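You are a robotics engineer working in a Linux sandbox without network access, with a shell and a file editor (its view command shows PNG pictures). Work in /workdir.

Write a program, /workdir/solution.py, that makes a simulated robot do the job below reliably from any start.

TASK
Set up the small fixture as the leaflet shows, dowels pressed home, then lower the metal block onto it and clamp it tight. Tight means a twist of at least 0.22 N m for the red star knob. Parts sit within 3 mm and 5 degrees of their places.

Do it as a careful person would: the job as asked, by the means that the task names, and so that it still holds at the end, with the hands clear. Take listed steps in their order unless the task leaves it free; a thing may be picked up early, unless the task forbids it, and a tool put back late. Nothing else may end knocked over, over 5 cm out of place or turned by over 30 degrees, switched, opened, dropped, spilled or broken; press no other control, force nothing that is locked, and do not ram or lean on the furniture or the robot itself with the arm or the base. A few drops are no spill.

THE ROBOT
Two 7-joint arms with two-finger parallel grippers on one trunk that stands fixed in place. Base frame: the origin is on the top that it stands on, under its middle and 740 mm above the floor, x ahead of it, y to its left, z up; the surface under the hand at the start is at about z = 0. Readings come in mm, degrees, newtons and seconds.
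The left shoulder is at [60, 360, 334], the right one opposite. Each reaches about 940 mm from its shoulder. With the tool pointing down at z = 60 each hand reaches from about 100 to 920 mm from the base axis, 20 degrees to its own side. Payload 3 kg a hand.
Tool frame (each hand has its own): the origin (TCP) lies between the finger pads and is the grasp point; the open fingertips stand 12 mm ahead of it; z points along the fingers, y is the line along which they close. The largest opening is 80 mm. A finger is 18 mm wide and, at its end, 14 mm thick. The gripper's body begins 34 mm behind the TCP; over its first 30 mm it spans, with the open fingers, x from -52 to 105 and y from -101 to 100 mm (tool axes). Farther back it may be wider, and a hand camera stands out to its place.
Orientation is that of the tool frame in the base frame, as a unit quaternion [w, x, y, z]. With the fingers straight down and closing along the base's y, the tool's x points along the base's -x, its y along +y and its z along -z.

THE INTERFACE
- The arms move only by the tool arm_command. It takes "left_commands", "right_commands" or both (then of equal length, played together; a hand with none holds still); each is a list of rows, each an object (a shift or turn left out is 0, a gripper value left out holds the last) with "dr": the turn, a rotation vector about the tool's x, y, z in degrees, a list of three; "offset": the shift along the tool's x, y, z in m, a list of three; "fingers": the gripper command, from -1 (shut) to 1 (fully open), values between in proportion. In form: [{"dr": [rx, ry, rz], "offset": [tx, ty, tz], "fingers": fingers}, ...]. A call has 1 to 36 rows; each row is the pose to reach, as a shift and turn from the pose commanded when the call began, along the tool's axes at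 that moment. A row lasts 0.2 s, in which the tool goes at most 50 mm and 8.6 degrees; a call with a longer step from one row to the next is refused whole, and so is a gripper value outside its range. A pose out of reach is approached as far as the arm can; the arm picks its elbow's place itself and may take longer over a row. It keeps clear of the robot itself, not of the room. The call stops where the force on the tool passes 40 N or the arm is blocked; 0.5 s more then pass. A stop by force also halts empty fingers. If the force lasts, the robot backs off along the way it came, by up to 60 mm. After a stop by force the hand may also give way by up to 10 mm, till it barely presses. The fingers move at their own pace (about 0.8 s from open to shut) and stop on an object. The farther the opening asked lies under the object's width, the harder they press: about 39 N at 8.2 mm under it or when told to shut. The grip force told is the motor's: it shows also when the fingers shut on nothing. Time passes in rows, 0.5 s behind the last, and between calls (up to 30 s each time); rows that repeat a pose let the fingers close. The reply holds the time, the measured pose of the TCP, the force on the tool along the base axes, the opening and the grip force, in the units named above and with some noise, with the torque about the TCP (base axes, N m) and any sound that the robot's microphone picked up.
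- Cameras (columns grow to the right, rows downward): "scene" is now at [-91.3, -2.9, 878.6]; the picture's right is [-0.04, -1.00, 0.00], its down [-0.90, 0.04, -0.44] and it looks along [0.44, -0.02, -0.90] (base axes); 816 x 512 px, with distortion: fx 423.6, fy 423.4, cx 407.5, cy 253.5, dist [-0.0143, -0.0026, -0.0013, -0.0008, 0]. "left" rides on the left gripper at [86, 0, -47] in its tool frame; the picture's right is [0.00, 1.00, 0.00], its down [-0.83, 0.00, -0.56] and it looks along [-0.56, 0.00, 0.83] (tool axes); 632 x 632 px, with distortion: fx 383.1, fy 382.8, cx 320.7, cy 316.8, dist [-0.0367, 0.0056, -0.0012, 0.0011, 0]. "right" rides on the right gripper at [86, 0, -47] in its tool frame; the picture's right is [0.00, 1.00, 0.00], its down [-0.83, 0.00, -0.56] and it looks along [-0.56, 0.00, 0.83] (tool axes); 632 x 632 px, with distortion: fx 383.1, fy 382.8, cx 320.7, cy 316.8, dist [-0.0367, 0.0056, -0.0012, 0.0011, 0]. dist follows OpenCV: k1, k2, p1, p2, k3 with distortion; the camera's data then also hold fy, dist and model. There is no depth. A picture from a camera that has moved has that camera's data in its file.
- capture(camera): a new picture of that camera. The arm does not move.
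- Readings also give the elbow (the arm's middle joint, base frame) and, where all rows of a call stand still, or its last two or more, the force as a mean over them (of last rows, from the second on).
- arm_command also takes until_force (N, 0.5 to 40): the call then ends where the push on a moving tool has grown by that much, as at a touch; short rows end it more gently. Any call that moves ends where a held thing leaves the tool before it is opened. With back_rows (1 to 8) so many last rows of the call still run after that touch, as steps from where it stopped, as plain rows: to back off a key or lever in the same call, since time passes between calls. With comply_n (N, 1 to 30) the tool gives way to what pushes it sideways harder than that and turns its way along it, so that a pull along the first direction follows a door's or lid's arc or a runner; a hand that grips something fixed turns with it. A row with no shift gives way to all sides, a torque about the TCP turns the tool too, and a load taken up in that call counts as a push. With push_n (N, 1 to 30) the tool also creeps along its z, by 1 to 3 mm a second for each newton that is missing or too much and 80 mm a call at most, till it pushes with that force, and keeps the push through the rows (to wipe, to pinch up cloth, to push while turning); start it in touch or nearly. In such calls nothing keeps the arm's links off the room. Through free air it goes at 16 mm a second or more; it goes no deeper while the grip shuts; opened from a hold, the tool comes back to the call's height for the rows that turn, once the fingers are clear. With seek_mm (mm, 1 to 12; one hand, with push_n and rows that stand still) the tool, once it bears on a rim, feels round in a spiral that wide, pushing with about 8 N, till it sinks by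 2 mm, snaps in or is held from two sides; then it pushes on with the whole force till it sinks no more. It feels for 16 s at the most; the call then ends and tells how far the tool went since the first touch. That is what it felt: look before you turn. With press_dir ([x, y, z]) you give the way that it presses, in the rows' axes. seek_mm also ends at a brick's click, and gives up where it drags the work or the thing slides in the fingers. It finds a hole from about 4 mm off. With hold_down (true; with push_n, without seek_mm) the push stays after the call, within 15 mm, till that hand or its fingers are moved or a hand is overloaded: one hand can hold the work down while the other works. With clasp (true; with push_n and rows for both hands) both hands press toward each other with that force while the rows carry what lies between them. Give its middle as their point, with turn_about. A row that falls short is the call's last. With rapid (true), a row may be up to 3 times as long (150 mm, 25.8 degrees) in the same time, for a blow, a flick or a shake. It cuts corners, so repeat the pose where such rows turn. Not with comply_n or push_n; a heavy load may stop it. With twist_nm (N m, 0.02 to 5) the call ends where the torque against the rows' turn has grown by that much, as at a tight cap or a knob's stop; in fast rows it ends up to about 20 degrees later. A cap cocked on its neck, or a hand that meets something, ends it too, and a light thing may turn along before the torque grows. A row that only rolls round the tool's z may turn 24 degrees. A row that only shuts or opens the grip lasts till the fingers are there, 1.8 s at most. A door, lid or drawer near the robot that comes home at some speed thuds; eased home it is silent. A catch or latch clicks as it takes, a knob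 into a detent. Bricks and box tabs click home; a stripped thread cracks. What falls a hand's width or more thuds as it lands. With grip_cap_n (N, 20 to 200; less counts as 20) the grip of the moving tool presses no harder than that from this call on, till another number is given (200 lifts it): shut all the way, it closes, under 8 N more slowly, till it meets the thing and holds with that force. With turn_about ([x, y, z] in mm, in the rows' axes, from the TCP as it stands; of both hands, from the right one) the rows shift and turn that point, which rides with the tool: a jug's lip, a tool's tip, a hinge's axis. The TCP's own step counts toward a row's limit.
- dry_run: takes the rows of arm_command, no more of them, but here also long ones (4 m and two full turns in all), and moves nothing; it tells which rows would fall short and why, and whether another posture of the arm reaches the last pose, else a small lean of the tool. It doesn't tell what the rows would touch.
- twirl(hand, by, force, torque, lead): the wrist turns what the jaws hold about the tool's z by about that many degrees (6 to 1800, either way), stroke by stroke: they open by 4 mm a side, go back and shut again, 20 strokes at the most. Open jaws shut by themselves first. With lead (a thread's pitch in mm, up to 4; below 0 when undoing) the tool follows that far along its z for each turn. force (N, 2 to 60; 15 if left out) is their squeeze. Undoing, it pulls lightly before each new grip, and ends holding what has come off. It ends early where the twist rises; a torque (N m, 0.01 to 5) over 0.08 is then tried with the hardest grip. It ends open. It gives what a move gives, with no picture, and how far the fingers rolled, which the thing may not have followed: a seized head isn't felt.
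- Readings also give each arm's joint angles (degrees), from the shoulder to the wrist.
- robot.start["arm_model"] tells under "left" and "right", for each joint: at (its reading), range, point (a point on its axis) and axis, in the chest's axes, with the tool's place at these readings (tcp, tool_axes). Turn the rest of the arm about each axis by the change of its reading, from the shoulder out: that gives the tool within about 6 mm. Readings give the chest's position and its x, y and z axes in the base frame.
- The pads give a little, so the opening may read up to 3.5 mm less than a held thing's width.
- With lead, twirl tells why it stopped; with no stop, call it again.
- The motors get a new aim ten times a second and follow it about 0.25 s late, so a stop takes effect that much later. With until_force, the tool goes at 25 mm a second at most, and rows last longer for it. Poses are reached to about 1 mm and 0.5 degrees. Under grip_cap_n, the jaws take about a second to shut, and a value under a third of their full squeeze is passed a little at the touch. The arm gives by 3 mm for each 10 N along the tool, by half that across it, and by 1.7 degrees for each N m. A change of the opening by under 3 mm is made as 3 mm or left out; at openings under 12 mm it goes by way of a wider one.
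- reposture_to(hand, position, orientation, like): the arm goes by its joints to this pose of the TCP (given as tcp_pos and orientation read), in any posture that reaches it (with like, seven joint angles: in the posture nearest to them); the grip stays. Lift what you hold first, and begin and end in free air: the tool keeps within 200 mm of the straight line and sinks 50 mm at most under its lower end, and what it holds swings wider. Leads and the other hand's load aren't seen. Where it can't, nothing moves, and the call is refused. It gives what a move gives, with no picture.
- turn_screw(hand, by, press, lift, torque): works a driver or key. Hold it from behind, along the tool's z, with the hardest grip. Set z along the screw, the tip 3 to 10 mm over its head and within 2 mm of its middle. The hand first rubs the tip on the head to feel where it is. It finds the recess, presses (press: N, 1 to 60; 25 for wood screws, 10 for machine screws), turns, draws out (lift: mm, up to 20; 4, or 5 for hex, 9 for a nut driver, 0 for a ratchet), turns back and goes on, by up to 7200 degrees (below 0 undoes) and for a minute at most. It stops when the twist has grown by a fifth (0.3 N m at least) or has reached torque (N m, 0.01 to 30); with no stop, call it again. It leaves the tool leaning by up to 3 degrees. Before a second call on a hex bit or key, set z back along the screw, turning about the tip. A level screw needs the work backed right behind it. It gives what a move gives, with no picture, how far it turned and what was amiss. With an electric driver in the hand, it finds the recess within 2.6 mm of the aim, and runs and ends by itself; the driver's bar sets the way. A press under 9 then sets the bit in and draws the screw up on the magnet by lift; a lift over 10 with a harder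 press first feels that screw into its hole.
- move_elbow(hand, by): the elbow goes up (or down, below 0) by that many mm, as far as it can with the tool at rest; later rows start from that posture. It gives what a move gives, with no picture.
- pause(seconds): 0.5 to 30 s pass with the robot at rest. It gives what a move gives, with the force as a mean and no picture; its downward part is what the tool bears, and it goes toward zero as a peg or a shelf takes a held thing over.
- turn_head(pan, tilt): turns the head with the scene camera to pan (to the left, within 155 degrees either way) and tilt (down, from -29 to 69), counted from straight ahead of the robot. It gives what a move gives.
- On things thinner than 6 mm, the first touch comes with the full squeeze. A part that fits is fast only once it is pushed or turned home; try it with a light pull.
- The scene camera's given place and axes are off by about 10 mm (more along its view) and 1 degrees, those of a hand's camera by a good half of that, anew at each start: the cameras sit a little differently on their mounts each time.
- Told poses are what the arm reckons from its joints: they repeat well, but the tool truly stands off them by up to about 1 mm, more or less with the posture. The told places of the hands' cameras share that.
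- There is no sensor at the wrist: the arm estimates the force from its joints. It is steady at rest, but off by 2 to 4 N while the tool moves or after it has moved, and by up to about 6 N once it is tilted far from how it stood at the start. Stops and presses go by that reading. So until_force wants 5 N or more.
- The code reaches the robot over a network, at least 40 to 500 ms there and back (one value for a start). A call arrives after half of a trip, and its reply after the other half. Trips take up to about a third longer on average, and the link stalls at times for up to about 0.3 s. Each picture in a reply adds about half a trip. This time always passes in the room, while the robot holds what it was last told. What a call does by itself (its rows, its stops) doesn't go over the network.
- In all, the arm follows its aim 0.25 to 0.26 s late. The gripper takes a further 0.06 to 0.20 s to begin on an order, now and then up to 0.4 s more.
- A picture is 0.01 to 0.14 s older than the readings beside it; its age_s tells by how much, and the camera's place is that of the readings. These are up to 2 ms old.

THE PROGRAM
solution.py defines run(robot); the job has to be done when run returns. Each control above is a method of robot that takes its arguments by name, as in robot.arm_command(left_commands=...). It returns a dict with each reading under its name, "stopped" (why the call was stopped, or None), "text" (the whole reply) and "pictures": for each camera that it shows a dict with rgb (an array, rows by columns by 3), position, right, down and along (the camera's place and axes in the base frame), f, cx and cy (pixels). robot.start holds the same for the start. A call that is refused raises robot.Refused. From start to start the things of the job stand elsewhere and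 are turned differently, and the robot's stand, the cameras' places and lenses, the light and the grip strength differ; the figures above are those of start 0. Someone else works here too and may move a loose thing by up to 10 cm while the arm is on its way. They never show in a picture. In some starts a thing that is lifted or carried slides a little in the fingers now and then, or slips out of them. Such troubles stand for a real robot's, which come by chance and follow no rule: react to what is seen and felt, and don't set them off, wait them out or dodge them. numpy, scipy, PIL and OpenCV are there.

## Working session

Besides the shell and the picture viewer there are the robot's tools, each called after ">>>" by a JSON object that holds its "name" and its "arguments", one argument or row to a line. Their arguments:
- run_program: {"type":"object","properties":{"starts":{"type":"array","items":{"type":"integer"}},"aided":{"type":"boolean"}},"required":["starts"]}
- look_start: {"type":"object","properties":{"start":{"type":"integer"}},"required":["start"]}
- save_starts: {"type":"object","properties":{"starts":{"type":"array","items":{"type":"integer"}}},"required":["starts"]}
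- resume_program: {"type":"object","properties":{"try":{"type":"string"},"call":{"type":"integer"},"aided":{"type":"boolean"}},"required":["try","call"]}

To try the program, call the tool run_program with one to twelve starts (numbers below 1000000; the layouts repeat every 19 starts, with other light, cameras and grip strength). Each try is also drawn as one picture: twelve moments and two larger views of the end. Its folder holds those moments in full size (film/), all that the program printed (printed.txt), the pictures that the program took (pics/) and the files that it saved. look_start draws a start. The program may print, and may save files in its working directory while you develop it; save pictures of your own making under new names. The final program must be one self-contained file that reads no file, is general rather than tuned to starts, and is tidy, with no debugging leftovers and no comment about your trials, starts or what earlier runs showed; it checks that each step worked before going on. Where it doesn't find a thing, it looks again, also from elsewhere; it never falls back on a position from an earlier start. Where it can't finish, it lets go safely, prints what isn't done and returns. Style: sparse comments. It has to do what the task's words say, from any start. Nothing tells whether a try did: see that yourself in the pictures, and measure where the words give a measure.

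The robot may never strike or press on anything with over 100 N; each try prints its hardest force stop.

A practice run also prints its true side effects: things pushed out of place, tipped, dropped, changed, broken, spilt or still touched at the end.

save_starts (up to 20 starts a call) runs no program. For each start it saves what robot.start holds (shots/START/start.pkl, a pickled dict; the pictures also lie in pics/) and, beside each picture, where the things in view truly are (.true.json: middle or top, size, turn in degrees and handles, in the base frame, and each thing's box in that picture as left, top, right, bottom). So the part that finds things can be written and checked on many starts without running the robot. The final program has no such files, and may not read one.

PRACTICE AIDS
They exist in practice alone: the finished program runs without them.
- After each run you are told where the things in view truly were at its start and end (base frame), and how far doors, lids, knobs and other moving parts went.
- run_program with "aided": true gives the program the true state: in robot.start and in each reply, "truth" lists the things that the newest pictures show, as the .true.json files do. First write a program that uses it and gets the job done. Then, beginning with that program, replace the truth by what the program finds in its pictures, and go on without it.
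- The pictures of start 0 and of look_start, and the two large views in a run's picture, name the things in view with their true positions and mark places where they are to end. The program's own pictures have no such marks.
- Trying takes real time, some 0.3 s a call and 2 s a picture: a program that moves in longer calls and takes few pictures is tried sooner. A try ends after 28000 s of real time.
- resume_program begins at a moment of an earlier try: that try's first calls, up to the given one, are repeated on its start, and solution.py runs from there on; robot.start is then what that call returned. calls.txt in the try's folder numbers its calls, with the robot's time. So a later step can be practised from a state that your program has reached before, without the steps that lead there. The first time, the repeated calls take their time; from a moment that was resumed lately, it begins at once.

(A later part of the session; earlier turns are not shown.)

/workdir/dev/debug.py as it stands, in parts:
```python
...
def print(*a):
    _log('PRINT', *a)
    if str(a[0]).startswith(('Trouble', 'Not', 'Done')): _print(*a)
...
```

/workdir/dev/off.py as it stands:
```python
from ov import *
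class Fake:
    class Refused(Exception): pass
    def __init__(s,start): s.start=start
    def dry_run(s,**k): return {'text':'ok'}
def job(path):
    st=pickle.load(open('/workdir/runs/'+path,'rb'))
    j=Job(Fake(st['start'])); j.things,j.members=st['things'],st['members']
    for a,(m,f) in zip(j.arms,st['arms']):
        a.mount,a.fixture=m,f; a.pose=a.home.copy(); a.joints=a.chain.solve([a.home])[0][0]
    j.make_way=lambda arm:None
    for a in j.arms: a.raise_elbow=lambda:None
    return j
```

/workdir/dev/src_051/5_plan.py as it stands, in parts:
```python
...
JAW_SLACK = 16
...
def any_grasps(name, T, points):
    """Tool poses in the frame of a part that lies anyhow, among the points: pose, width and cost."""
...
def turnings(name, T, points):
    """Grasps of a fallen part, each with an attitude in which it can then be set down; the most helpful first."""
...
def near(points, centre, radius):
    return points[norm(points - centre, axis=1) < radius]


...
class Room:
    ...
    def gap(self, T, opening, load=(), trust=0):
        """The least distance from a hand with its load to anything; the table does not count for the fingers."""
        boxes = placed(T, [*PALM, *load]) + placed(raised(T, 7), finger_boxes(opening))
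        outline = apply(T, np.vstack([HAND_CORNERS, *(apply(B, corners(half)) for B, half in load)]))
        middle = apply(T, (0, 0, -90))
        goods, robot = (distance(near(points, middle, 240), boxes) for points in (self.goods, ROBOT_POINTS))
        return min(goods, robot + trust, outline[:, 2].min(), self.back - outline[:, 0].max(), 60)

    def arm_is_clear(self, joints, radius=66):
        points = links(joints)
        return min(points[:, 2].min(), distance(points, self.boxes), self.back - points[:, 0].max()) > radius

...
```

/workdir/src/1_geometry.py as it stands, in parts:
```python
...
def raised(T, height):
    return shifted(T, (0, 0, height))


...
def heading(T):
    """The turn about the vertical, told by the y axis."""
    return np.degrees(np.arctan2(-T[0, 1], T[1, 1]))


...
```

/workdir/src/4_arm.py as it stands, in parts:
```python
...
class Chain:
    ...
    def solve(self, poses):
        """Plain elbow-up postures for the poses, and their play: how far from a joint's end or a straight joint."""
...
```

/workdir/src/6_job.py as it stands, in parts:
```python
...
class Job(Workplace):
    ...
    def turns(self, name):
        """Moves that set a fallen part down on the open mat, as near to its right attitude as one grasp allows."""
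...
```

View /workdir/dev/a.png

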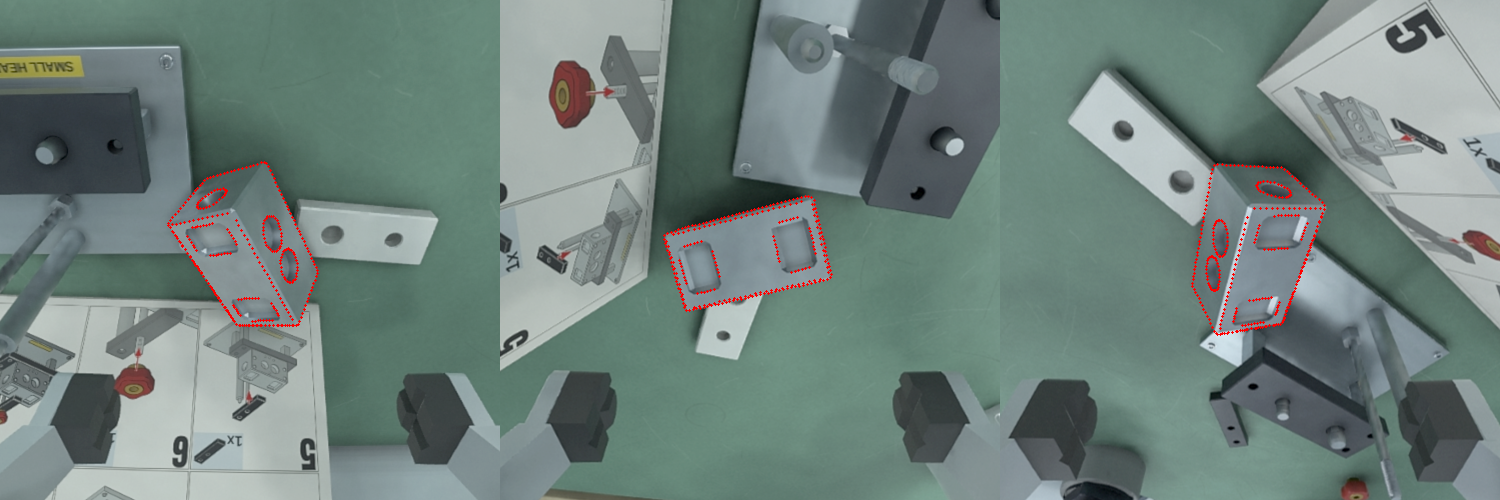

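```bash
cd /workdir/dev; cat > t86.py <<'E'
from off import *
import time
j=job('058_start2028/state_block_451.st'); name='block'; T=j.things[name]; j.fallen={name}
pts=near(j.room(j.arms[0],name).points,T[:3,3],150)
gs=list(any_grasps(name,T,pts)); print(len(gs))
for g,w,c in gs:
    P=T@g; row=[]
    for arm in j.arms:
        room=j.room(arm,name); q,play,joints=arm.chain.solve([P,raised(P,60)])
        row.append((play.round(),room.arm_is_clear(joints[0]),round(room.gap(P,w+JAW_SLACK),1),[round(room.gap(raised(P,l),w+JAW_SLACK),1) for l in (30,60)]))
    print(g[:3,3].round(),P[:3,2].round(2),round(heading(P)),w,*row)
t=time.time(); print('turnings',len(turnings(name,T,pts)),'turns',len(list(itertools.islice(j.turns(name),10))),time.time()-t)
E
python3 t86.py | sed 's/np.float64//g; s/np.//g; s/array//g' | cut -c1-190
```

```text
884
[ 0.  0. 21.] [ 0.5   0.58 -0.64] 27 56.0 (([-1.,  0.]), False_, (-24.4), [(-24.4), (-17.7)]) (([-1., -1.]), False_, (-24.5), [(-24.3), (-16.3)])
[ 0. -9. 21.] [ 0.5   0.58 -0.64] 27 56.0 (([-1.,  0.]), False_, (-24.2), [(-24.2), (-21.4)]) (([-1., -1.]), False_, (-24.4), [(-24.2), (-20.5)])
[ 0.  9. 21.] [ 0.5   0.58 -0.64] 27 56.0 (([-1., -1.]), False_, (-24.2), [(-24.2), (-13.8)]) (([-1., -1.]), False_, (-24.4), [(-24.4), (-15.2)])
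[ 0. 28. 16.] [ 0.5   0.58 -0.64] 27 56.0 (([-1., -1.]), False_, (-17.1), [(-17.5), (-18.1)]) (([-1., -1.]), False_, (-17.6), [(-17.1), (-17.7)])
[ 0. 18. 21.] [ 0.5   0.58 -0.64] 27 56.0 (([-1., -1.]), False_, (-21.5), [(-20.9), (-17.1)]) (([-1., -1.]), False_, (-20.1), [(-19.5), (-17.6)])
[  0. -18.  21.] [ 0.5   0.58 -0.64] 27 56.0 (([-1.,  1.]), False_, (-23.7), [(-23.4), (-23.1)]) (([-1., -1.]), False_, (-24.1), [(-24.3), (-24.4)])
[ 0. 28. 21.] [ 0.5   0.58 -0.64] 27 56.0 (([-1., -1.]), False_, (-18.4), [(-18.1), (-18.7)]) (([-1., -1.]), False_, (-17.3), [(-17.9), (-18.3)])
[  0. -28.  21.] [ 0.5   0.58 -0.64] 27 56.0 (([-1.,  1.]), True_, (-22.5), [(-20.1), (-20.6)]) (([-1., -1.]), False_, (-23.8), [(-21.4), (-21.8)])
[ 0. 37. 16.] [ 0.5   0.58 -0.64] 27 56.0 (([-1., -1.]), False_, (-15.2), [(-13.5), (-13.1)]) (([-1., -1.]), False_, (-16.0), [(-13.1), (-12.4)])
[ 0.  0. 27.] [ 0.5   0.58 -0.64] 27 56.0 (([-1.,  0.]), False_, (-24.4), [(-24.5), (-13.9)]) (([-1., -1.]), False_, (-24.4), [(-24.4), (-12.5)])
[ 0. -9. 27.] [ 0.5   0.58 -0.64] 27 56.0 (([-1.,  1.]), False_, (-24.4), [(-24.3), (-18.2)]) (([-1., -1.]), False_, (-24.1), [(-24.2), (-18.5)])
[ 0.  9. 27.] [ 0.5   0.58 -0.64] 27 56.0 (([-1.,  0.]), False_, (-24.1), [(-24.3), (-14.5)]) (([-1., -1.]), False_, (-24.3), [(-23.7), (-15.9)])
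[ 0. 18. 27.] [ 0.5   0.58 -0.64] 27 56.0 (([-1.,  0.]), False_, (-20.8), [(-20.2), (-18.8)]) (([-1., -1.]), False_, (-19.4), [(-19.6), (-19.2)])
[  0. -18.  27.] [ 0.5   0.58 -0.64] 27 56.0 (([-1.,  1.]), True_, (-24.4), [(-24.0), (-22.1)]) (([-1., -1.]), False_, (-24.2), [(-24.5), (-21.8)])
[ 0. 37. 21.] [ 0.5   0.58 -0.64] 27 56.0 (([-1., -1.]), False_, (-14.5), [(-13.7), (-13.1)]) (([-1., -1.]), False_, (-14.6), [(-12.7), (-12.3)])
[ 0. 28. 27.] [ 0.5   0.58 -0.64] 27 56.0 (([-1., -1.]), False_, (-18.2), [(-18.8), (-19.4)]) (([-1., -1.]), False_, (-18.4), [(-18.6), (-19.1)])
[  0. -28.  27.] [ 0.5   0.58 -0.64] 27 56.0 (([-1.,  2.]), True_, (-24.1), [(-21.7), (-21.3)]) (([-1., -1.]), False_, (-24.4), [(-22.2), (-21.8)])
[ 0. 46. 16.] [ 0.5   0.58 -0.64] 27 56.0 (([-1., -1.]), False_, (-18.5), [(-8.0), (-8.6)]) (([-1., -1.]), False_, (-17.8), [(-8.1), (-8.5)])
[ 0. 37. 27.] [ 0.5   0.58 -0.64] 27 56.0 (([-1., -1.]), False_, (-14.8), [(-14.4), (-14.1)]) (([-1., -1.]), False_, (-14.6), [(-14.0), (-13.4)])
[ 0. 46. 21.] [ 0.5   0.58 -0.64] 27 56.0 (([-1., -1.]), False_, (-14.9), [(-8.9), (-9.0)]) (([-1., -1.]), False_, (-14.8), [(-9.4), (-9.4)])
[ 0.  0. 32.] [ 0.5   0.58 -0.64] 27 56.0 (([-1.,  1.]), False_, (-24.4), [(-24.4), (-10.1)]) (([-1., -1.]), False_, (-24.4), [(-24.1), (-9.9)])
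[ 0. -9. 32.] [ 0.5   0.58 -0.64] 27 56.0 (([-1.,  2.]), True_, (-24.4), [(-24.2), (-16.6)]) (([-1., -1.]), False_, (-24.2), [(-24.3), (-15.2)])
[ 0.  9. 32.] [ 0.5   0.58 -0.64] 27 56.0 (([-1.,  1.]), False_, (-24.4), [(-22.9), (-15.2)]) (([-1., -1.]), False_, (-23.8), [(-21.5), (-16.4)])
[ 0. 18. 32.] [ 0.5   0.58 -0.64] 27 56.0 (([-1.,  0.]), False_, (-20.1), [(-19.1), (-19.4)]) (([-1., -1.]), False_, (-19.8), [(-19.6), (-19.9)])
[  0. -18.  32.] [ 0.5   0.58 -0.64] 27 56.0 (([-1.,  2.]), True_, (-24.1), [(-24.3), (-18.7)]) (([-1., -1.]), False_, (-24.4), [(-24.1), (-18.8)])
[ 0. 46. 27.] [ 0.5   0.58 -0.64] 27 56.0 (([-1., -1.]), False_, (-12.3), [(-10.6), (-10.6)]) (([-1., -1.]), False_, (-11.7), [(-11.4), (-11.0)])
[ 0. 28. 32.] [ 0.5   0.58 -0.64] 27 56.0 (([-1.,  0.]), False_, (-19.4), [(-19.4), (-18.9)]) (([-1., -1.]), False_, (-18.6), [(-19.2), (-19.8)])
[  0. -28.  32.] [ 0.5   0.58 -0.64] 27 56.0 (([-1.,  2.]), True_, (-24.2), [(-21.9), (-18.2)]) (([-1., -1.]), False_, (-24.0), [(-22.7), (-18.6)])
[ 0. 37. 32.] [ 0.5   0.58 -0.64] 27 56.0 (([-1.,  0.]), False_, (-15.3), [(-14.7), (-14.1)]) (([-1., -1.]), False_, (-13.9), [(-13.3), (-13.5)])
[ 0. 46. 32.] [ 0.5   0.58 -0.64] 27 56.0 (([-1., -1.]), False_, (-11.4), [(-12.0), (-12.2)]) (([-1., -1.]), False_, (-12.7), [(-13.0), (-12.8)])
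[ 0. 55. 16.] [ 0.5   0.58 -0.64] 27 56.0 (([-1., -1.]), False_, (-18.7), [(-8.5), (-8.1)]) (([-1., -1.]), False_, (-17.8), [(-8.9), (-8.5)])
[ 0. 55. 21.] [ 0.5   0.58 -0.64] 27 56.0 (([-1., -1.]), False_, (-15.0), [(-10.1), (-10.2)]) (([-1., -1.]), False_, (-14.7), [(-9.7), (-10.3)])
[ 0.  0. 16.] [ 0.36  0.57 -0.74] 27 56.0 (([0., 7.]), False_, (-23.9), [(-24.4), (-18.2)]) (([-1.,  0.]), False_, (-24.3), [(-24.2), (-17.8)])
[ 0. -9. 16.] [ 0.36  0.57 -0.74] 27 56.0 (([0., 7.]), True_, (-23.8), [(-24.2), (-18.1)]) (([-1.,  1.]), False_, (-24.4), [(-23.5), (-17.9)])
[ 0.  9. 16.] [ 0.36  0.57 -0.74] 27 56.0 (([0., 6.]), False_, (-24.5), [(-24.3), (-13.8)]) (([-1., -1.]), False_, (-24.5), [(-24.1), (-12.6)])
[ 0.  0. 21.] [ 0.36  0.57 -0.74] 27 56.0 (([0., 7.]), True_, (-24.5), [(-24.3), (-14.7)]) (([-1.,  1.]), False_, (-24.3), [(-24.3), (-13.4)])
[  0. -18.  16.] [ 0.36  0.57 -0.74] 27 56.0 (([1., 8.]), True_, (-22.9), [(-18.7), (-13.2)]) (([-1.,  2.]), False_, (-23.8), [(-19.4), (-13.9)])
[ 0. 18. 16.] [ 0.36  0.57 -0.74] 27 56.0 (([-1.,  6.]), False_, (-24.4), [(-24.5), (-13.5)]) (([-1., -1.]), False_, (-24.5), [(-24.5), (-14.4)])
[ 0. -9. 21.] [ 0.36  0.57 -0.74] 27 56.0 (([1., 8.]), True_, (-24.4), [(-24.0), (-14.9)]) (([-1.,  2.]), False_, (-24.0), [(-24.0), (-15.3)])
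[ 0.  9. 21.] [ 0.36  0.57 -0.74] 27 56.0 (([0., 7.]), True_, (-24.2), [(-24.5), (-9.5)]) (([-1.,  0.]), False_, (-24.3), [(-24.5), (-8.2)])
[ 0. 28. 11.] [ 0.36  0.57 -0.74] 27 56.0 (([-1.,  5.]), False_, (-24.2), [(-24.1), (-16.6)]) (([-1., -1.]), False_, (-24.4), [(-24.2), (-17.2)])
[  0. -18.  21.] [ 0.36  0.57 -0.74] 27 56.0 (([2., 8.]), True_, (-24.4), [(-18.2), (-10.2)]) (([-1.,  3.]), True_, (-24.4), [(-18.8), (-10.8)])
[ 0. 18. 21.] [ 0.36  0.57 -0.74] 27 56.0 (([0., 6.]), False_, (-24.4), [(-24.2), (-13.2)]) (([-1., -1.]), False_, (-24.5), [(-23.8), (-13.9)])
[ 0. 28. 16.] [ 0.36  0.57 -0.74] 27 56.0 (([-1.,  5.]), False_, (-24.1), [(-24.2), (-17.4)]) (([-1., -1.]), False_, (-24.2), [(-24.4), (-18.6)])
[  0. -28.  16.] [ 0.36  0.57 -0.74] 27 56.0 (([1., 8.]), True_, (-20.8), [(-15.9), (-5.7)]) (([-1.,  3.]), True_, (-22.0), [(-16.6), (-6.3)])
[ 0. 28. 21.] [ 0.36  0.57 -0.74] 27 56.0 (([-1.,  6.]), False_, (-24.5), [(-21.2), (-19.2)]) (([-1., -1.]), False_, (-24.3), [(-20.0), (-19.2)])
[  0. -28.  21.] [ 0.36  0.57 -0.74] 27 56.0 (([2., 9.]), True_, (-22.7), [(-15.7), (-2.6)]) (([-1.,  3.]), True_, (-23.8), [(-16.6), (-3.3)])
[ 0. 37. 11.] [ 0.36  0.57 -0.74] 27 56.0 (([-1.,  4.]), False_, (-21.9), [(-21.2), (-18.4)]) (([-1., -1.]), False_, (-20.6), [(-20.2), (-18.4)])
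[ 0. 37. 16.] [ 0.36  0.57 -0.74] 27 56.0 (([-1.,  5.]), False_, (-21.1), [(-20.4), (-18.8)]) (([-1., -1.]), False_, (-20.3), [(-19.2), (-18.8)])
[ 0.  0. 27.] [ 0.36  0.57 -0.74] 27 56.0 (([1., 8.]), True_, (-24.4), [(-24.4), (-10.3)]) (([-1.,  1.]), False_, (-24.5), [(-24.2), (-9.1)])
[ 0.  9. 27.] [ 0.36  0.57 -0.74] 27 56.0 (([1., 7.]), True_, (-24.4), [(-24.5), (-6.3)]) (([-1.,  0.]), False_, (-24.5), [(-24.4), (-7.6)])
[ 0. -9. 27.] [ 0.36  0.57 -0.74] 27 56.0 (([2., 8.]), True_, (-24.1), [(-23.5), (-12.8)]) (([-1.,  2.]), True_, (-24.4), [(-24.2), (-11.4)])
[ 0. 37. 21.] [ 0.36  0.57 -0.74] 27 56.0 (([-1.,  5.]), False_, (-21.6), [(-19.0), (-19.3)]) (([-1., -1.]), False_, (-20.8), [(-19.8), (-19.6)])
[ 0. 18. 27.] [ 0.36  0.57 -0.74] 27 56.0 (([0., 7.]), True_, (-24.1), [(-22.1), (-12.7)]) (([-1., -1.]), False_, (-24.2), [(-20.9), (-13.4)])
[  0. -18.  27.] [ 0.36  0.57 -0.74] 27 56.0 (([2., 9.]), True_, (-23.8), [(-17.7), (-7.1)]) (([-1.,  3.]), True_, (-24.4), [(-18.3), (-7.8)])
[ 0. 46. 11.] [ 0.36  0.57 -0.74] 27 56.0 (([-1.,  4.]), False_, (-15.5), [(-16.0), (-15.2)]) (([-1., -1.]), False_, (-14.9), [(-15.3), (-15.4)])
[ 0. 28. 27.] [ 0.36  0.57 -0.74] 27 56.0 (([0., 6.]), False_, (-24.3), [(-19.7), (-19.7)]) (([-1., -1.]), False_, (-24.2), [(-19.1), (-18.5)])
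[  0. -28.  27.] [ 0.36  0.57 -0.74] 27 56.0 (([3., 9.]), True_, (-23.5), [(-15.7), (0.4)]) (([-1.,  3.]), True_, (-24.3), [(-15.7), (-0.3)])
[ 0. 46. 16.] [ 0.36  0.57 -0.74] 27 56.0 (([-1.,  4.]), False_, (-16.0), [(-16.5), (-15.8)]) (([-1., -1.]), False_, (-15.4), [(-15.3), (-14.6)])
[ 0. 46. 21.] [ 0.36  0.57 -0.74] 27 56.0 (([-1.,  5.]), False_, (-16.9), [(-16.5), (-16.1)]) (([-1., -1.]), False_, (-16.5), [(-16.8), (-16.1)])
[ 0. 37. 27.] [ 0.36  0.57 -0.74] 27 56.0 (([-1.,  6.]), False_, (-22.1), [(-19.8), (-19.5)]) (([-1., -1.]), False_, (-21.3), [(-19.7), (-19.6)])
[ 0.  0. 32.] [ 0.36  0.57 -0.74] 27 56.0 (([2., 9.]), True_, (-24.3), [(-24.5), (-5.9)]) (([-1.,  2.]), True_, (-24.2), [(-24.3), (-5.1)])
[ 0. -9. 32.] [ 0.36  0.57 -0.74] 27 56.0 (([2., 9.]), True_, (-24.3), [(-24.0), (-8.4)]) (([-1.,  3.]), True_, (-24.1), [(-24.2), (-7.7)])
[ 0.  9. 32.] [ 0.36  0.57 -0.74] 27 56.0 (([1., 8.]), True_, (-24.5), [(-23.0), (-5.0)]) (([-1.,  1.]), False_, (-24.4), [(-21.7), (-5.3)])
[ 0. 18. 32.] [ 0.36  0.57 -0.74] 27 56.0 (([1., 8.]), False_, (-24.4), [(-17.7), (-12.2)]) (([-1.,  0.]), False_, (-24.4), [(-16.5), (-12.8)])
[  0. -18.  32.] [ 0.36  0.57 -0.74] 27 56.0 (([ 3., 10.]), True_, (-24.5), [(-17.7), (-4.1)]) (([-1.,  3.]), True_, (-24.2), [(-19.0), (-4.7)])
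[ 0. 46. 27.] [ 0.36  0.57 -0.74] 27 56.0 (([-1.,  5.]), False_, (-17.7), [(-17.3), (-16.6)]) (([-1., -1.]), False_, (-16.7), [(-16.0), (-15.4)])
[ 0. 28. 32.] [ 0.36  0.57 -0.74] 27 56.0 (([0., 7.]), False_, (-24.0), [(-19.6), (-18.9)]) (([-1., -1.]), False_, (-24.1), [(-19.5), (-19.8)])
[  0. -28.  32.] [ 0.36  0.57 -0.74] 27 56.0 (([ 3., 10.]), True_, (-24.3), [(-12.9), (3.5)]) (([-1.,  3.]), True_, (-24.4), [(-13.3), (2.8)])
[ 0. 37. 32.] [ 0.36  0.57 -0.74] 27 56.0 (([0., 7.]), False_, (-22.3), [(-19.4), (-19.0)]) (([-1., -1.]), False_, (-21.1), [(-19.5), (-19.8)])
[ 0. 46. 32.] [ 0.36  0.57 -0.74] 27 56.0 (([-1.,  6.]), False_, (-17.2), [(-16.5), (-15.8)]) (([-1., -1.]), False_, (-15.9), [(-15.5), (-14.5)])
[ 0. 55. 11.] [ 0.36  0.57 -0.74] 27 56.0 (([-1.,  3.]), False_, (-12.5), [(-10.3), (-9.9)]) (([-1., -1.]), False_, (-12.0), [(-9.6), (-8.9)])
[ 0. 55. 16.] [ 0.36  0.57 -0.74] 27 56.0 (([-1.,  4.]), False_, (-10.7), [(-10.0), (-10.1)]) (([-1., -1.]), False_, (-9.8), [(-10.1), (-10.6)])
[ 0. 55. 21.] [ 0.36  0.57 -0.74] 27 56.0 (([-1.,  4.]), False_, (-11.0), [(-11.0), (-10.7)]) (([-1., -1.]), False_, (-11.6), [(-11.4), (-11.6)])
[ 0.  0. 11.] [ 0.24  0.54 -0.81] 27 56.0 (([ 6., 12.]), True_, (-24.1), [(-20.8), (-13.5)]) (([3., 3.]), True_, (-24.4), [(-21.6), (-14.0)])
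[ 0. -9. 11.] [ 0.24  0.54 -0.81] 27 56.0 (([ 6., 13.]), True_, (-23.8), [(-15.7), (-6.3)]) (([3., 3.]), True_, (-23.9), [(-16.6), (-7.1)])
[ 0.  9. 11.] [ 0.24  0.54 -0.81] 27 56.0 (([ 5., 12.]), True_, (-24.3), [(-23.8), (-14.1)]) (([3., 3.]), True_, (-24.4), [(-24.1), (-13.9)])
[ 0.  0. 16.] [ 0.24  0.54 -0.81] 27 56.0 (([ 6., 13.]), True_, (-24.1), [(-20.5), (-10.4)]) (([3., 3.]), True_, (-24.1), [(-21.7), (-11.1)])
[ 0. -9. 16.] [ 0.24  0.54 -0.81] 27 56.0 (([ 7., 14.]), True_, (-24.4), [(-14.2), (-3.9)]) (([3., 3.]), True_, (-24.0), [(-15.0), (-4.7)])
[ 0.  9. 16.] [ 0.24  0.54 -0.81] 27 56.0 (([ 6., 13.]), True_, (-24.2), [(-24.4), (-10.3)]) (([3., 3.]), True_, (-24.3), [(-24.2), (-9.2)])
[  0. -18.  11.] [ 0.24  0.54 -0.81] 27 56.0 (([ 7., 14.]), True_, (-21.2), [(-15.7), (0.2)]) (([3., 3.]), True_, (-22.2), [(-16.6), (0.4)])
[ 0. 18. 11.] [ 0.24  0.54 -0.81] 27 56.0 (([ 5., 11.]), False_, (-24.2), [(-24.0), (-10.9)]) (([3., 3.]), False_, (-24.4), [(-24.2), (-9.8)])
[ 0.  0. 21.] [ 0.24  0.54 -0.81] 27 56.0 (([ 7., 14.]), True_, (-23.6), [(-21.3), (-7.7)]) (([3., 3.]), True_, (-24.1), [(-22.5), (-6.6)])
[  0. -18.  16.] [ 0.24  0.54 -0.81] 27 56.0 (([ 8., 14.]), True_, (-22.9), [(-15.7), (3.7)]) (([3., 3.]), True_, (-23.8), [(-16.6), (3.5)])
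[ 0. 18. 16.] [ 0.24  0.54 -0.81] 27 56.0 (([ 5., 12.]), True_, (-24.1), [(-24.4), (-6.1)]) (([3., 3.]), True_, (-24.4), [(-24.4), (-5.8)])
[ 0. -9. 21.] [ 0.24  0.54 -0.81] 27 56.0 (([ 8., 14.]), True_, (-23.8), [(-13.8), (-1.4)]) (([3., 3.]), True_, (-24.3), [(-14.6), (-2.3)])
[ 0.  9. 21.] [ 0.24  0.54 -0.81] 27 56.0 (([ 6., 13.]), True_, (-24.5), [(-24.4), (-5.5)]) (([3., 3.]), True_, (-24.1), [(-24.5), (-5.8)])
[ 0. 28. 11.] [ 0.24  0.54 -0.81] 27 56.0 (([ 4., 11.]), False_, (-23.9), [(-24.2), (-11.2)]) (([2., 3.]), False_, (-24.5), [(-24.4), (-12.4)])
[  0. -28.  11.] [ 0.24  0.54 -0.81] 27 56.0 (([ 8., 14.]), True_, (-19.1), [(-14.1), (-1.3)]) (([3., 3.]), True_, (-19.9), [(-15.0), (-1.3)])
[  0. -18.  21.] [ 0.24  0.54 -0.81] 27 56.0 (([ 8., 15.]), True_, (-23.7), [(-13.6), (6.7)]) (([3., 3.]), True_, (-24.3), [(-13.3), (5.9)])
[ 0. 18. 21.] [ 0.24  0.54 -0.81] 27 56.0 (([ 6., 13.]), True_, (-24.5), [(-24.3), (-5.0)]) (([3., 3.]), True_, (-24.3), [(-24.5), (-5.8)])
[ 0. 28. 16.] [ 0.24  0.54 -0.81] 27 56.0 (([ 5., 11.]), True_, (-24.3), [(-24.4), (-12.1)]) (([3., 3.]), True_, (-24.5), [(-24.1), (-13.3)])
[  0. -28.  16.] [ 0.24  0.54 -0.81] 27 56.0 (([ 8., 15.]), True_, (-19.9), [(-13.9), (2.0)]) (([3., 3.]), True_, (-21.0), [(-14.8), (2.2)])
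[ 0. 28. 21.] [ 0.24  0.54 -0.81] 27 56.0 (([ 5., 12.]), True_, (-24.3), [(-21.5), (-12.2)]) (([3., 3.]), False_, (-24.4), [(-20.3), (-13.0)])
[  0. -28.  21.] [ 0.24  0.54 -0.81] 27 56.0 (([ 9., 15.]), True_, (-21.6), [(-12.4), (5.9)]) (([3., 3.]), True_, (-22.6), [(-13.4), (6.5)])
[ 0. 37. 11.] [ 0.24  0.54 -0.81] 27 56.0 (([ 4., 10.]), False_, (-23.7), [(-24.3), (-17.1)]) (([1., 3.]), False_, (-24.4), [(-24.2), (-17.6)])
[ 0. 37. 16.] [ 0.24  0.54 -0.81] 27 56.0 (([ 4., 11.]), False_, (-24.5), [(-22.1), (-18.8)]) (([1., 3.]), False_, (-24.3), [(-21.0), (-18.7)])
[ 0.  0. 27.] [ 0.24  0.54 -0.81] 27 56.0 (([ 8., 14.]), True_, (-24.3), [(-19.6), (-3.1)]) (([3., 3.]), True_, (-24.4), [(-20.4), (-2.8)])
[ 0. -9. 27.] [ 0.24  0.54 -0.81] 27 56.0 (([ 8., 15.]), True_, (-24.0), [(-11.4), (1.0)]) (([3., 3.]), True_, (-24.5), [(-12.2), (0.1)])
[ 0.  9. 27.] [ 0.24  0.54 -0.81] 27 56.0 (([ 7., 14.]), True_, (-24.3), [(-23.1), (-3.9)]) (([3., 3.]), True_, (-24.4), [(-22.9), (-4.8)])
[ 0. 37. 21.] [ 0.24  0.54 -0.81] 27 56.0 (([ 5., 11.]), False_, (-24.5), [(-18.8), (-18.4)]) (([2., 3.]), False_, (-24.4), [(-18.7), (-18.3)])
[ 0. 18. 27.] [ 0.24  0.54 -0.81] 27 56.0 (([ 6., 13.]), True_, (-24.4), [(-20.8), (-4.1)]) (([3., 3.]), False_, (-24.4), [(-19.7), (-4.4)])
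[  0. -18.  27.] [ 0.24  0.54 -0.81] 27 56.0 (([ 9., 15.]), True_, (-22.8), [(-11.0), (9.1)]) (([3., 3.]), True_, (-24.3), [(-10.1), (8.3)])
[ 0. 46.  5.] [ 0.24  0.54 -0.81] 27 56.0 (([3., 9.]), False_, (-24.3), [(-24.4), (-18.4)]) (([-1.,  3.]), False_, (-24.0), [(-24.2), (-18.9)])
[ 0. 46. 11.] [ 0.24  0.54 -0.81] 27 56.0 (([ 3., 10.]), False_, (-23.8), [(-22.7), (-18.6)]) (([0., 3.]), False_, (-24.1), [(-21.6), (-19.3)])
< truncated lines 107-784 >
..., (-1.7)]) (([3., 3.]), True_, (-23.8), [(-15.4), (-2.6)])
[  0. -18.  32.] [ 0.13  0.51 -0.85] -153 56.0 (([45., 43.]), True_, (-14.6), [(-2.3), (24.8)]) (([3., 3.]), True_, (-15.8), [(-0.8), (23.9)])
[ 0. 46. 27.] [ 0.13  0.51 -0.85] -153 56.0 (([41., 39.]), False_, (-24.3), [(-17.7), (-14.7)]) (([3., 3.]), False_, (-24.3), [(-18.2), (-14.8)])
[  0. -28.  32.] [ 0.13  0.51 -0.85] -153 56.0 (([45., 43.]), True_, (-7.4), [(3.3), (26.0)]) (([3., 3.]), True_, (-8.5), [(2.2), (26.3)])
[ 0. 28. 32.] [ 0.13  0.51 -0.85] -153 56.0 (([42., 40.]), False_, (-24.2), [(-17.7), (-5.0)]) (([3., 3.]), False_, (-24.2), [(-18.3), (-5.8)])
[  0. -46.  27.] [ 0.13  0.51 -0.85] -153 56.0 (([46., 44.]), True_, (0.8), [(13.9), (29.1)]) (([3., 3.]), True_, (0.8), [(13.9), (29.1)])
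[  0. -37.  32.] [ 0.13  0.51 -0.85] -153 56.0 (([46., 44.]), True_, (1.2), [(11.9), (29.7)]) (([3., 3.]), True_, (0.1), [(10.8), (29.6)])
[ 0. 37. 32.] [ 0.13  0.51 -0.85] -153 56.0 (([42., 40.]), False_, (-24.1), [(-16.5), (-5.4)]) (([3., 3.]), False_, (-24.2), [(-15.3), (-6.4)])
[ 0. 46. 32.] [ 0.13  0.51 -0.85] -153 56.0 (([42., 40.]), False_, (-24.3), [(-18.1), (-11.6)]) (([3., 3.]), False_, (-24.2), [(-19.1), (-11.8)])
[ 0. 55.  5.] [ 0.13  0.51 -0.85] -153 56.0 (([40., 38.]), False_, (-24.1), [(-24.4), (-19.4)]) (([3., 3.]), False_, (-24.4), [(-24.3), (-18.4)])
[ 0. 55. 11.] [ 0.13  0.51 -0.85] -153 56.0 (([41., 38.]), False_, (-24.3), [(-20.3), (-18.5)]) (([3., 3.]), False_, (-24.3), [(-19.7), (-19.5)])
[ 0. 55. 16.] [ 0.13  0.51 -0.85] -153 56.0 (([41., 38.]), False_, (-24.4), [(-18.5), (-18.8)]) (([3., 3.]), False_, (-24.4), [(-19.4), (-19.8)])
[ 0.  0. 16.] [ 0.36  0.57 -0.74] -153 56.0 (([42., 39.]), False_, (-23.9), [(-24.4), (-18.2)]) (([-1.,  0.]), False_, (-24.3), [(-24.2), (-17.8)])
[ 0.  9. 16.] [ 0.36  0.57 -0.74] -153 56.0 (([42., 39.]), False_, (-24.5), [(-24.3), (-13.8)]) (([-1., -1.]), False_, (-24.5), [(-24.1), (-12.6)])
[ 0.  0. 21.] [ 0.36  0.57 -0.74] -153 56.0 (([42., 39.]), True_, (-24.5), [(-24.3), (-14.7)]) (([-1.,  1.]), False_, (-24.3), [(-24.3), (-13.4)])
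[ 0. 18. 16.] [ 0.36  0.57 -0.74] -153 56.0 (([41., 38.]), False_, (-24.4), [(-24.5), (-13.5)]) (([-1., -1.]), False_, (-24.5), [(-24.5), (-14.4)])
[ 0.  9. 21.] [ 0.36  0.57 -0.74] -153 56.0 (([42., 39.]), True_, (-24.2), [(-24.5), (-9.5)]) (([-1.,  0.]), False_, (-24.3), [(-24.5), (-8.2)])
[ 0. 28. 11.] [ 0.36  0.57 -0.74] -153 56.0 (([41., 38.]), False_, (-24.2), [(-24.1), (-16.6)]) (([-1., -1.]), False_, (-24.4), [(-24.2), (-17.2)])
[ 0. 18. 21.] [ 0.36  0.57 -0.74] -153 56.0 (([41., 39.]), False_, (-24.4), [(-24.2), (-13.2)]) (([-1., -1.]), False_, (-24.5), [(-23.8), (-13.9)])
[ 0. 28. 16.] [ 0.36  0.57 -0.74] -153 56.0 (([41., 38.]), False_, (-24.1), [(-24.2), (-17.4)]) (([-1., -1.]), False_, (-24.2), [(-24.4), (-18.6)])
[ 0. 28. 21.] [ 0.36  0.57 -0.74] -153 56.0 (([41., 38.]), False_, (-24.5), [(-21.2), (-19.2)]) (([-1., -1.]), False_, (-24.3), [(-20.0), (-19.2)])
[ 0. 37. 11.] [ 0.36  0.57 -0.74] -153 56.0 (([41., 38.]), False_, (-21.9), [(-21.2), (-18.4)]) (([-1., -1.]), False_, (-20.6), [(-20.2), (-18.4)])
[ 0. 37. 16.] [ 0.36  0.57 -0.74] -153 56.0 (([41., 38.]), False_, (-21.1), [(-20.4), (-18.8)]) (([-1., -1.]), False_, (-20.3), [(-19.2), (-18.8)])
[ 0.  0. 27.] [ 0.36  0.57 -0.74] -153 56.0 (([42., 39.]), True_, (-24.4), [(-24.4), (-10.3)]) (([-1.,  1.]), False_, (-24.5), [(-24.2), (-9.1)])
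[ 0. -9. 27.] [ 0.36  0.57 -0.74] -153 56.0 (([42., 40.]), True_, (-24.1), [(-23.5), (-12.8)]) (([-1.,  2.]), True_, (-24.4), [(-24.2), (-11.4)])
[ 0.  9. 27.] [ 0.36  0.57 -0.74] -153 56.0 (([42., 39.]), True_, (-24.4), [(-24.5), (-6.3)]) (([-1.,  0.]), False_, (-24.5), [(-24.4), (-7.6)])
[ 0. 37. 21.] [ 0.36  0.57 -0.74] -153 56.0 (([41., 38.]), False_, (-21.6), [(-19.0), (-19.3)]) (([-1., -1.]), False_, (-20.8), [(-19.8), (-19.6)])
[  0. -18.  27.] [ 0.36  0.57 -0.74] -153 56.0 (([43., 40.]), True_, (-23.8), [(-17.7), (-7.1)]) (([-1.,  3.]), True_, (-24.4), [(-18.3), (-7.8)])
[ 0. 18. 27.] [ 0.36  0.57 -0.74] -153 56.0 (([41., 39.]), True_, (-24.1), [(-22.1), (-12.7)]) (([-1., -1.]), False_, (-24.2), [(-20.9), (-13.4)])
[ 0. 46. 11.] [ 0.36  0.57 -0.74] -153 56.0 (([40., 37.]), False_, (-15.5), [(-16.0), (-15.2)]) (([-1., -1.]), False_, (-14.9), [(-15.3), (-15.4)])
[  0. -28.  27.] [ 0.36  0.57 -0.74] -153 56.0 (([43., 41.]), True_, (-23.5), [(-15.7), (0.4)]) (([-1.,  3.]), True_, (-24.3), [(-15.7), (-0.3)])
[ 0. 28. 27.] [ 0.36  0.57 -0.74] -153 56.0 (([41., 39.]), False_, (-24.3), [(-19.7), (-19.7)]) (([-1., -1.]), False_, (-24.2), [(-19.1), (-18.5)])
[ 0. 46. 16.] [ 0.36  0.57 -0.74] -153 56.0 (([41., 38.]), False_, (-16.0), [(-16.5), (-15.8)]) (([-1., -1.]), False_, (-15.4), [(-15.3), (-14.6)])
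[ 0. 46. 21.] [ 0.36  0.57 -0.74] -153 56.0 (([41., 38.]), False_, (-16.9), [(-16.5), (-16.1)]) (([-1., -1.]), False_, (-16.5), [(-16.8), (-16.1)])
[  0. -37.  27.] [ 0.36  0.57 -0.74] -153 56.0 (([44., 41.]), True_, (-21.2), [(-14.9), (0.6)]) (([-1.,  3.]), True_, (-22.6), [(-15.6), (0.5)])
[ 0. 37. 27.] [ 0.36  0.57 -0.74] -153 56.0 (([41., 38.]), False_, (-22.1), [(-19.8), (-19.5)]) (([-1., -1.]), False_, (-21.3), [(-19.7), (-19.6)])
[ 0.  0. 32.] [ 0.36  0.57 -0.74] -153 56.0 (([42., 40.]), True_, (-24.3), [(-24.5), (-5.9)]) (([-1.,  2.]), True_, (-24.2), [(-24.3), (-5.1)])
[ 0.  9. 32.] [ 0.36  0.57 -0.74] -153 56.0 (([42., 39.]), True_, (-24.5), [(-23.0), (-5.0)]) (([-1.,  1.]), False_, (-24.4), [(-21.7), (-5.3)])
[ 0. -9. 32.] [ 0.36  0.57 -0.74] -153 56.0 (([43., 40.]), True_, (-24.3), [(-24.0), (-8.4)]) (([-1.,  3.]), True_, (-24.1), [(-24.2), (-7.7)])
[  0. -18.  32.] [ 0.36  0.57 -0.74] -153 56.0 (([43., 40.]), True_, (-24.5), [(-17.7), (-4.1)]) (([-1.,  3.]), True_, (-24.2), [(-19.0), (-4.7)])
[ 0. 18. 32.] [ 0.36  0.57 -0.74] -153 56.0 (([42., 39.]), False_, (-24.4), [(-17.7), (-12.2)]) (([-1.,  0.]), False_, (-24.4), [(-16.5), (-12.8)])
[ 0. 46. 27.] [ 0.36  0.57 -0.74] -153 56.0 (([41., 38.]), False_, (-17.7), [(-17.3), (-16.6)]) (([-1., -1.]), False_, (-16.7), [(-16.0), (-15.4)])
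[  0. -28.  32.] [ 0.36  0.57 -0.74] -153 56.0 (([43., 41.]), True_, (-24.3), [(-12.9), (3.5)]) (([-1.,  3.]), True_, (-24.4), [(-13.3), (2.8)])
[ 0. 28. 32.] [ 0.36  0.57 -0.74] -153 56.0 (([41., 39.]), False_, (-24.0), [(-19.6), (-18.9)]) (([-1., -1.]), False_, (-24.1), [(-19.5), (-19.8)])
[  0. -46.  27.] [ 0.36  0.57 -0.74] -153 56.0 (([44., 41.]), True_, (-19.4), [(-12.4), (1.5)]) (([1., 3.]), True_, (-20.2), [(-13.4), (0.7)])
[ 0. 37. 32.] [ 0.36  0.57 -0.74] -153 56.0 (([41., 39.]), False_, (-22.3), [(-19.4), (-19.0)]) (([-1., -1.]), False_, (-21.1), [(-19.5), (-19.8)])
[  0. -37.  32.] [ 0.36  0.57 -0.74] -153 56.0 (([44., 41.]), True_, (-23.3), [(-14.1), (3.9)]) (([0., 3.]), True_, (-23.5), [(-15.0), (4.9)])
[ 0. 46. 32.] [ 0.36  0.57 -0.74] -153 56.0 (([41., 38.]), False_, (-17.2), [(-16.5), (-15.8)]) (([-1., -1.]), False_, (-15.9), [(-15.5), (-14.5)])
[ 0. 55. 11.] [ 0.36  0.57 -0.74] -153 56.0 (([40., 37.]), False_, (-12.5), [(-10.3), (-9.9)]) (([-1., -1.]), False_, (-12.0), [(-9.6), (-8.9)])
[ 0. 55. 16.] [ 0.36  0.57 -0.74] -153 56.0 (([40., 37.]), False_, (-10.7), [(-10.0), (-10.1)]) (([-1., -1.]), False_, (-9.8), [(-10.1), (-10.6)])
[ 0. 55. 21.] [ 0.36  0.57 -0.74] -153 56.0 (([41., 38.]), False_, (-11.0), [(-11.0), (-10.7)]) (([-1., -1.]), False_, (-11.6), [(-11.4), (-11.6)])
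[ 0.  9. 21.] [ 0.5   0.58 -0.64] -153 56.0 (([41., 38.]), False_, (-24.2), [(-24.2), (-13.8)]) (([-1., -1.]), False_, (-24.4), [(-24.4), (-15.2)])
[ 0. 28. 11.] [ 0.5   0.58 -0.64] -153 56.0 (([41., 37.]), False_, (-16.2), [(-16.7), (-16.4)]) (([-1., -1.]), False_, (-15.9), [(-16.4), (-16.7)])
[ 0. 28. 16.] [ 0.5   0.58 -0.64] -153 56.0 (([41., 37.]), False_, (-17.1), [(-17.5), (-18.1)]) (([-1., -1.]), False_, (-17.6), [(-17.1), (-17.7)])
[ 0. 18. 21.] [ 0.5   0.58 -0.64] -153 56.0 (([41., 38.]), False_, (-21.5), [(-20.9), (-17.1)]) (([-1., -1.]), False_, (-20.1), [(-19.5), (-17.6)])
[ 0. 37. 11.] [ 0.5   0.58 -0.64] -153 56.0 (([40., 37.]), False_, (-16.9), [(-12.7), (-12.1)]) (([-1., -1.]), False_, (-16.7), [(-11.8), (-11.4)])
[ 0. 28. 21.] [ 0.5   0.58 -0.64] -153 56.0 (([41., 38.]), False_, (-18.4), [(-18.1), (-18.7)]) (([-1., -1.]), False_, (-17.3), [(-17.9), (-18.3)])
[ 0. 37. 16.] [ 0.5   0.58 -0.64] -153 56.0 (([41., 37.]), False_, (-15.2), [(-13.5), (-13.1)]) (([-1., -1.]), False_, (-16.0), [(-13.1), (-12.4)])
[ 0.  0. 27.] [ 0.5   0.58 -0.64] -153 56.0 (([41., 38.]), False_, (-24.4), [(-24.5), (-13.9)]) (([-1., -1.]), False_, (-24.4), [(-24.4), (-12.5)])
[ 0.  9. 27.] [ 0.5   0.58 -0.64] -153 56.0 (([41., 38.]), False_, (-24.1), [(-24.3), (-14.5)]) (([-1., -1.]), False_, (-24.3), [(-23.7), (-15.9)])
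[ 0. 18. 27.] [ 0.5   0.58 -0.64] -153 56.0 (([41., 38.]), False_, (-20.8), [(-20.2), (-18.8)]) (([-1., -1.]), False_, (-19.4), [(-19.6), (-19.2)])
[ 0. 37. 21.] [ 0.5   0.58 -0.64] -153 56.0 (([41., 37.]), False_, (-14.5), [(-13.7), (-13.1)]) (([-1., -1.]), False_, (-14.6), [(-12.7), (-12.3)])
[ 0. 28. 27.] [ 0.5   0.58 -0.64] -153 56.0 (([41., 38.]), False_, (-18.2), [(-18.8), (-19.4)]) (([-1., -1.]), False_, (-18.4), [(-18.6), (-19.1)])
[ 0. 46. 11.] [ 0.5   0.58 -0.64] -153 56.0 (([40., 37.]), False_, (-19.3), [(-7.4), (-7.9)]) (([-1., -1.]), False_, (-19.4), [(-6.9), (-7.5)])
[ 0. 46. 16.] [ 0.5   0.58 -0.64] -153 56.0 (([40., 37.]), False_, (-18.5), [(-8.0), (-8.6)]) (([-1., -1.]), False_, (-17.8), [(-8.1), (-8.5)])
[ 0. 37. 27.] [ 0.5   0.58 -0.64] -153 56.0 (([41., 38.]), False_, (-14.8), [(-14.4), (-14.1)]) (([-1., -1.]), False_, (-14.6), [(-14.0), (-13.4)])
[ 0. 46. 21.] [ 0.5   0.58 -0.64] -153 56.0 (([41., 37.]), False_, (-14.9), [(-8.9), (-9.0)]) (([-1., -1.]), False_, (-14.8), [(-9.4), (-9.4)])
[ 0.  0. 32.] [ 0.5   0.58 -0.64] -153 56.0 (([42., 39.]), False_, (-24.4), [(-24.4), (-10.1)]) (([-1., -1.]), False_, (-24.4), [(-24.1), (-9.9)])
[ 0.  9. 32.] [ 0.5   0.58 -0.64] -153 56.0 (([41., 38.]), False_, (-24.4), [(-22.9), (-15.2)]) (([-1., -1.]), False_, (-23.8), [(-21.5), (-16.4)])
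[ 0. -9. 32.] [ 0.5   0.58 -0.64] -153 56.0 (([42., 39.]), True_, (-24.4), [(-24.2), (-16.6)]) (([-1., -1.]), False_, (-24.2), [(-24.3), (-15.2)])
[ 0. 18. 32.] [ 0.5   0.58 -0.64] -153 56.0 (([41., 38.]), False_, (-20.1), [(-19.1), (-19.4)]) (([-1., -1.]), False_, (-19.8), [(-19.6), (-19.9)])
[ 0. 46. 27.] [ 0.5   0.58 -0.64] -153 56.0 (([41., 38.]), False_, (-12.3), [(-10.6), (-10.6)]) (([-1., -1.]), False_, (-11.7), [(-11.4), (-11.0)])
[ 0. 28. 32.] [ 0.5   0.58 -0.64] -153 56.0 (([41., 38.]), False_, (-19.4), [(-19.4), (-18.9)]) (([-1., -1.]), False_, (-18.6), [(-19.2), (-19.8)])
[ 0. 37. 32.] [ 0.5   0.58 -0.64] -153 56.0 (([41., 38.]), False_, (-15.3), [(-14.7), (-14.1)]) (([-1., -1.]), False_, (-13.9), [(-13.3), (-13.5)])
[ 0. 55. 11.] [ 0.5   0.58 -0.64] -153 56.0 (([40., 37.]), False_, (-20.6), [(-6.5), (-6.3)]) (([-1., -1.]), False_, (-19.9), [(-6.9), (-6.5)])
[ 0. 46. 32.] [ 0.5   0.58 -0.64] -153 56.0 (([41., 38.]), False_, (-11.4), [(-12.0), (-12.2)]) (([-1., -1.]), False_, (-12.7), [(-13.0), (-12.8)])
[ 0. 55. 16.] [ 0.5   0.58 -0.64] -153 56.0 (([40., 37.]), False_, (-18.7), [(-8.5), (-8.1)]) (([-1., -1.]), False_, (-17.8), [(-8.9), (-8.5)])
[ 0. 55. 21.] [ 0.5   0.58 -0.64] -153 56.0 (([40., 37.]), False_, (-15.0), [(-10.1), (-10.2)]) (([-1., -1.]), False_, (-14.7), [(-9.7), (-10.3)])
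[ 0. 28. 11.] [ 0.56  0.59 -0.58] -153 56.0 (([40., 37.]), False_, (-16.9), [(-12.6), (-12.8)]) (([-1., -1.]), False_, (-16.4), [(-13.0), (-12.6)])
[ 0. 18. 21.] [ 0.56  0.59 -0.58] -153 56.0 (([41., 37.]), False_, (-17.1), [(-16.7), (-16.7)]) (([-1., -1.]), False_, (-17.6), [(-17.1), (-17.6)])
[ 0. 28. 16.] [ 0.56  0.59 -0.58] -153 56.0 (([41., 37.]), False_, (-16.0), [(-14.7), (-14.3)]) (([-1., -1.]), False_, (-16.2), [(-13.8), (-13.2)])
[ 0. 28. 21.] [ 0.56  0.59 -0.58] -153 56.0 (([41., 37.]), False_, (-16.6), [(-14.5), (-14.3)]) (([-1., -1.]), False_, (-16.2), [(-13.9), (-13.9)])
[ 0. 37. 11.] [ 0.56  0.59 -0.58] -153 56.0 (([40., 37.]), False_, (-17.8), [(-9.4), (-9.0)]) (([-1., -1.]), False_, (-17.8), [(-9.3), (-9.2)])
[ 0. 37. 16.] [ 0.56  0.59 -0.58] -153 56.0 (([40., 37.]), False_, (-18.6), [(-10.3), (-9.9)]) (([-1., -1.]), False_, (-19.4), [(-9.1), (-8.6)])
[ 0.  9. 27.] [ 0.56  0.59 -0.58] -153 56.0 (([41., 38.]), False_, (-20.7), [(-21.3), (-15.1)]) (([-1., -1.]), False_, (-20.3), [(-20.6), (-16.3)])
[ 0. 37. 21.] [ 0.56  0.59 -0.58] -153 56.0 (([41., 37.]), False_, (-18.5), [(-10.3), (-9.9)]) (([-1., -1.]), False_, (-17.8), [(-10.7), (-10.2)])
[ 0. 18. 27.] [ 0.56  0.59 -0.58] -153 56.0 (([41., 38.]), False_, (-18.6), [(-18.8), (-18.4)]) (([-1., -1.]), False_, (-19.6), [(-19.2), (-18.8)])
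[ 0. 46.  5.] [ 0.56  0.59 -0.58] -153 56.0 (([40., 37.]), False_, (-20.7), [(-9.2), (-4.0)]) (([-1., -1.]), False_, (-19.9), [(-8.3), (-5.1)])
[ 0. 46. 11.] [ 0.56  0.59 -0.58] -153 56.0 (([40., 37.]), False_, (-20.2), [(-7.5), (-6.1)]) (([-1., -1.]), False_, (-20.7), [(-7.9), (-6.5)])
[ 0. 46. 16.] [ 0.56  0.59 -0.58] -153 56.0 (([40., 37.]), False_, (-21.9), [(-7.4), (-7.9)]) (([-1., -1.]), False_, (-21.0), [(-8.7), (-8.5)])
[ 0. 28. 27.] [ 0.56  0.59 -0.58] -153 56.0 (([41., 37.]), False_, (-16.0), [(-15.6), (-15.2)]) (([-1., -1.]), False_, (-15.4), [(-14.9), (-14.6)])
[ 0. 46. 21.] [ 0.56  0.59 -0.58] -153 56.0 (([41., 37.]), False_, (-20.0), [(-8.5), (-8.6)]) (([-1., -1.]), False_, (-20.6), [(-9.3), (-9.8)])
[ 0. 37. 27.] [ 0.56  0.59 -0.58] -153 56.0 (([41., 37.]), False_, (-16.9), [(-11.6), (-11.0)]) (([-1., -1.]), False_, (-16.3), [(-10.2), (-9.7)])
[ 0.  0. 32.] [ 0.56  0.59 -0.58] -153 56.0 (([41., 38.]), False_, (-24.1), [(-23.7), (-11.6)]) (([-1., -1.]), False_, (-24.3), [(-24.4), (-12.2)])
[ 0.  9. 32.] [ 0.56  0.59 -0.58] -153 56.0 (([41., 38.]), False_, (-21.4), [(-21.3), (-17.1)]) (([-1., -1.]), False_, (-20.5), [(-19.9), (-17.6)])
[ 0. 46. 27.] [ 0.56  0.59 -0.58] -153 56.0 (([41., 37.]), False_, (-17.0), [(-10.6), (-10.2)]) (([-1., -1.]), False_, (-16.5), [(-11.0), (-10.6)])
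[ 0. 18. 32.] [ 0.56  0.59 -0.58] -153 56.0 (([41., 38.]), False_, (-19.3), [(-19.8), (-19.7)]) (([-1., -1.]), False_, (-19.5), [(-18.9), (-18.8)])
[ 0. 28. 32.] [ 0.56  0.59 -0.58] -153 56.0 (([41., 38.]), False_, (-16.1), [(-15.6), (-15.7)]) (([-1., -1.]), False_, (-15.2), [(-14.8), (-15.3)])
[ 0. 37. 32.] [ 0.56  0.59 -0.58] -153 56.0 (([41., 38.]), False_, (-14.4), [(-11.0), (-10.4)]) (([-1., -1.]), False_, (-14.8), [(-9.8), (-9.7)])
[ 0. 55. 11.] [ 0.56  0.59 -0.58] -153 56.0 (([40., 37.]), False_, (-21.9), [(-5.9), (-4.5)]) (([-1., -1.]), False_, (-21.0), [(-5.0), (-4.4)])
[ 0. 55. 21.] [ 0.56  0.59 -0.58] -153 56.0 (([41., 37.]), False_, (-17.6), [(-8.5), (-8.1)]) (([-1., -1.]), False_, (-16.8), [(-8.4), (-8.5)])
[ 0. 46. 32.] [ 0.56  0.59 -0.58] -153 56.0 (([41., 38.]), False_, (-14.5), [(-12.1), (-12.2)]) (([-1., -1.]), False_, (-14.6), [(-13.0), (-12.6)])
turnings 36 turns 4 13.37739372253418
```

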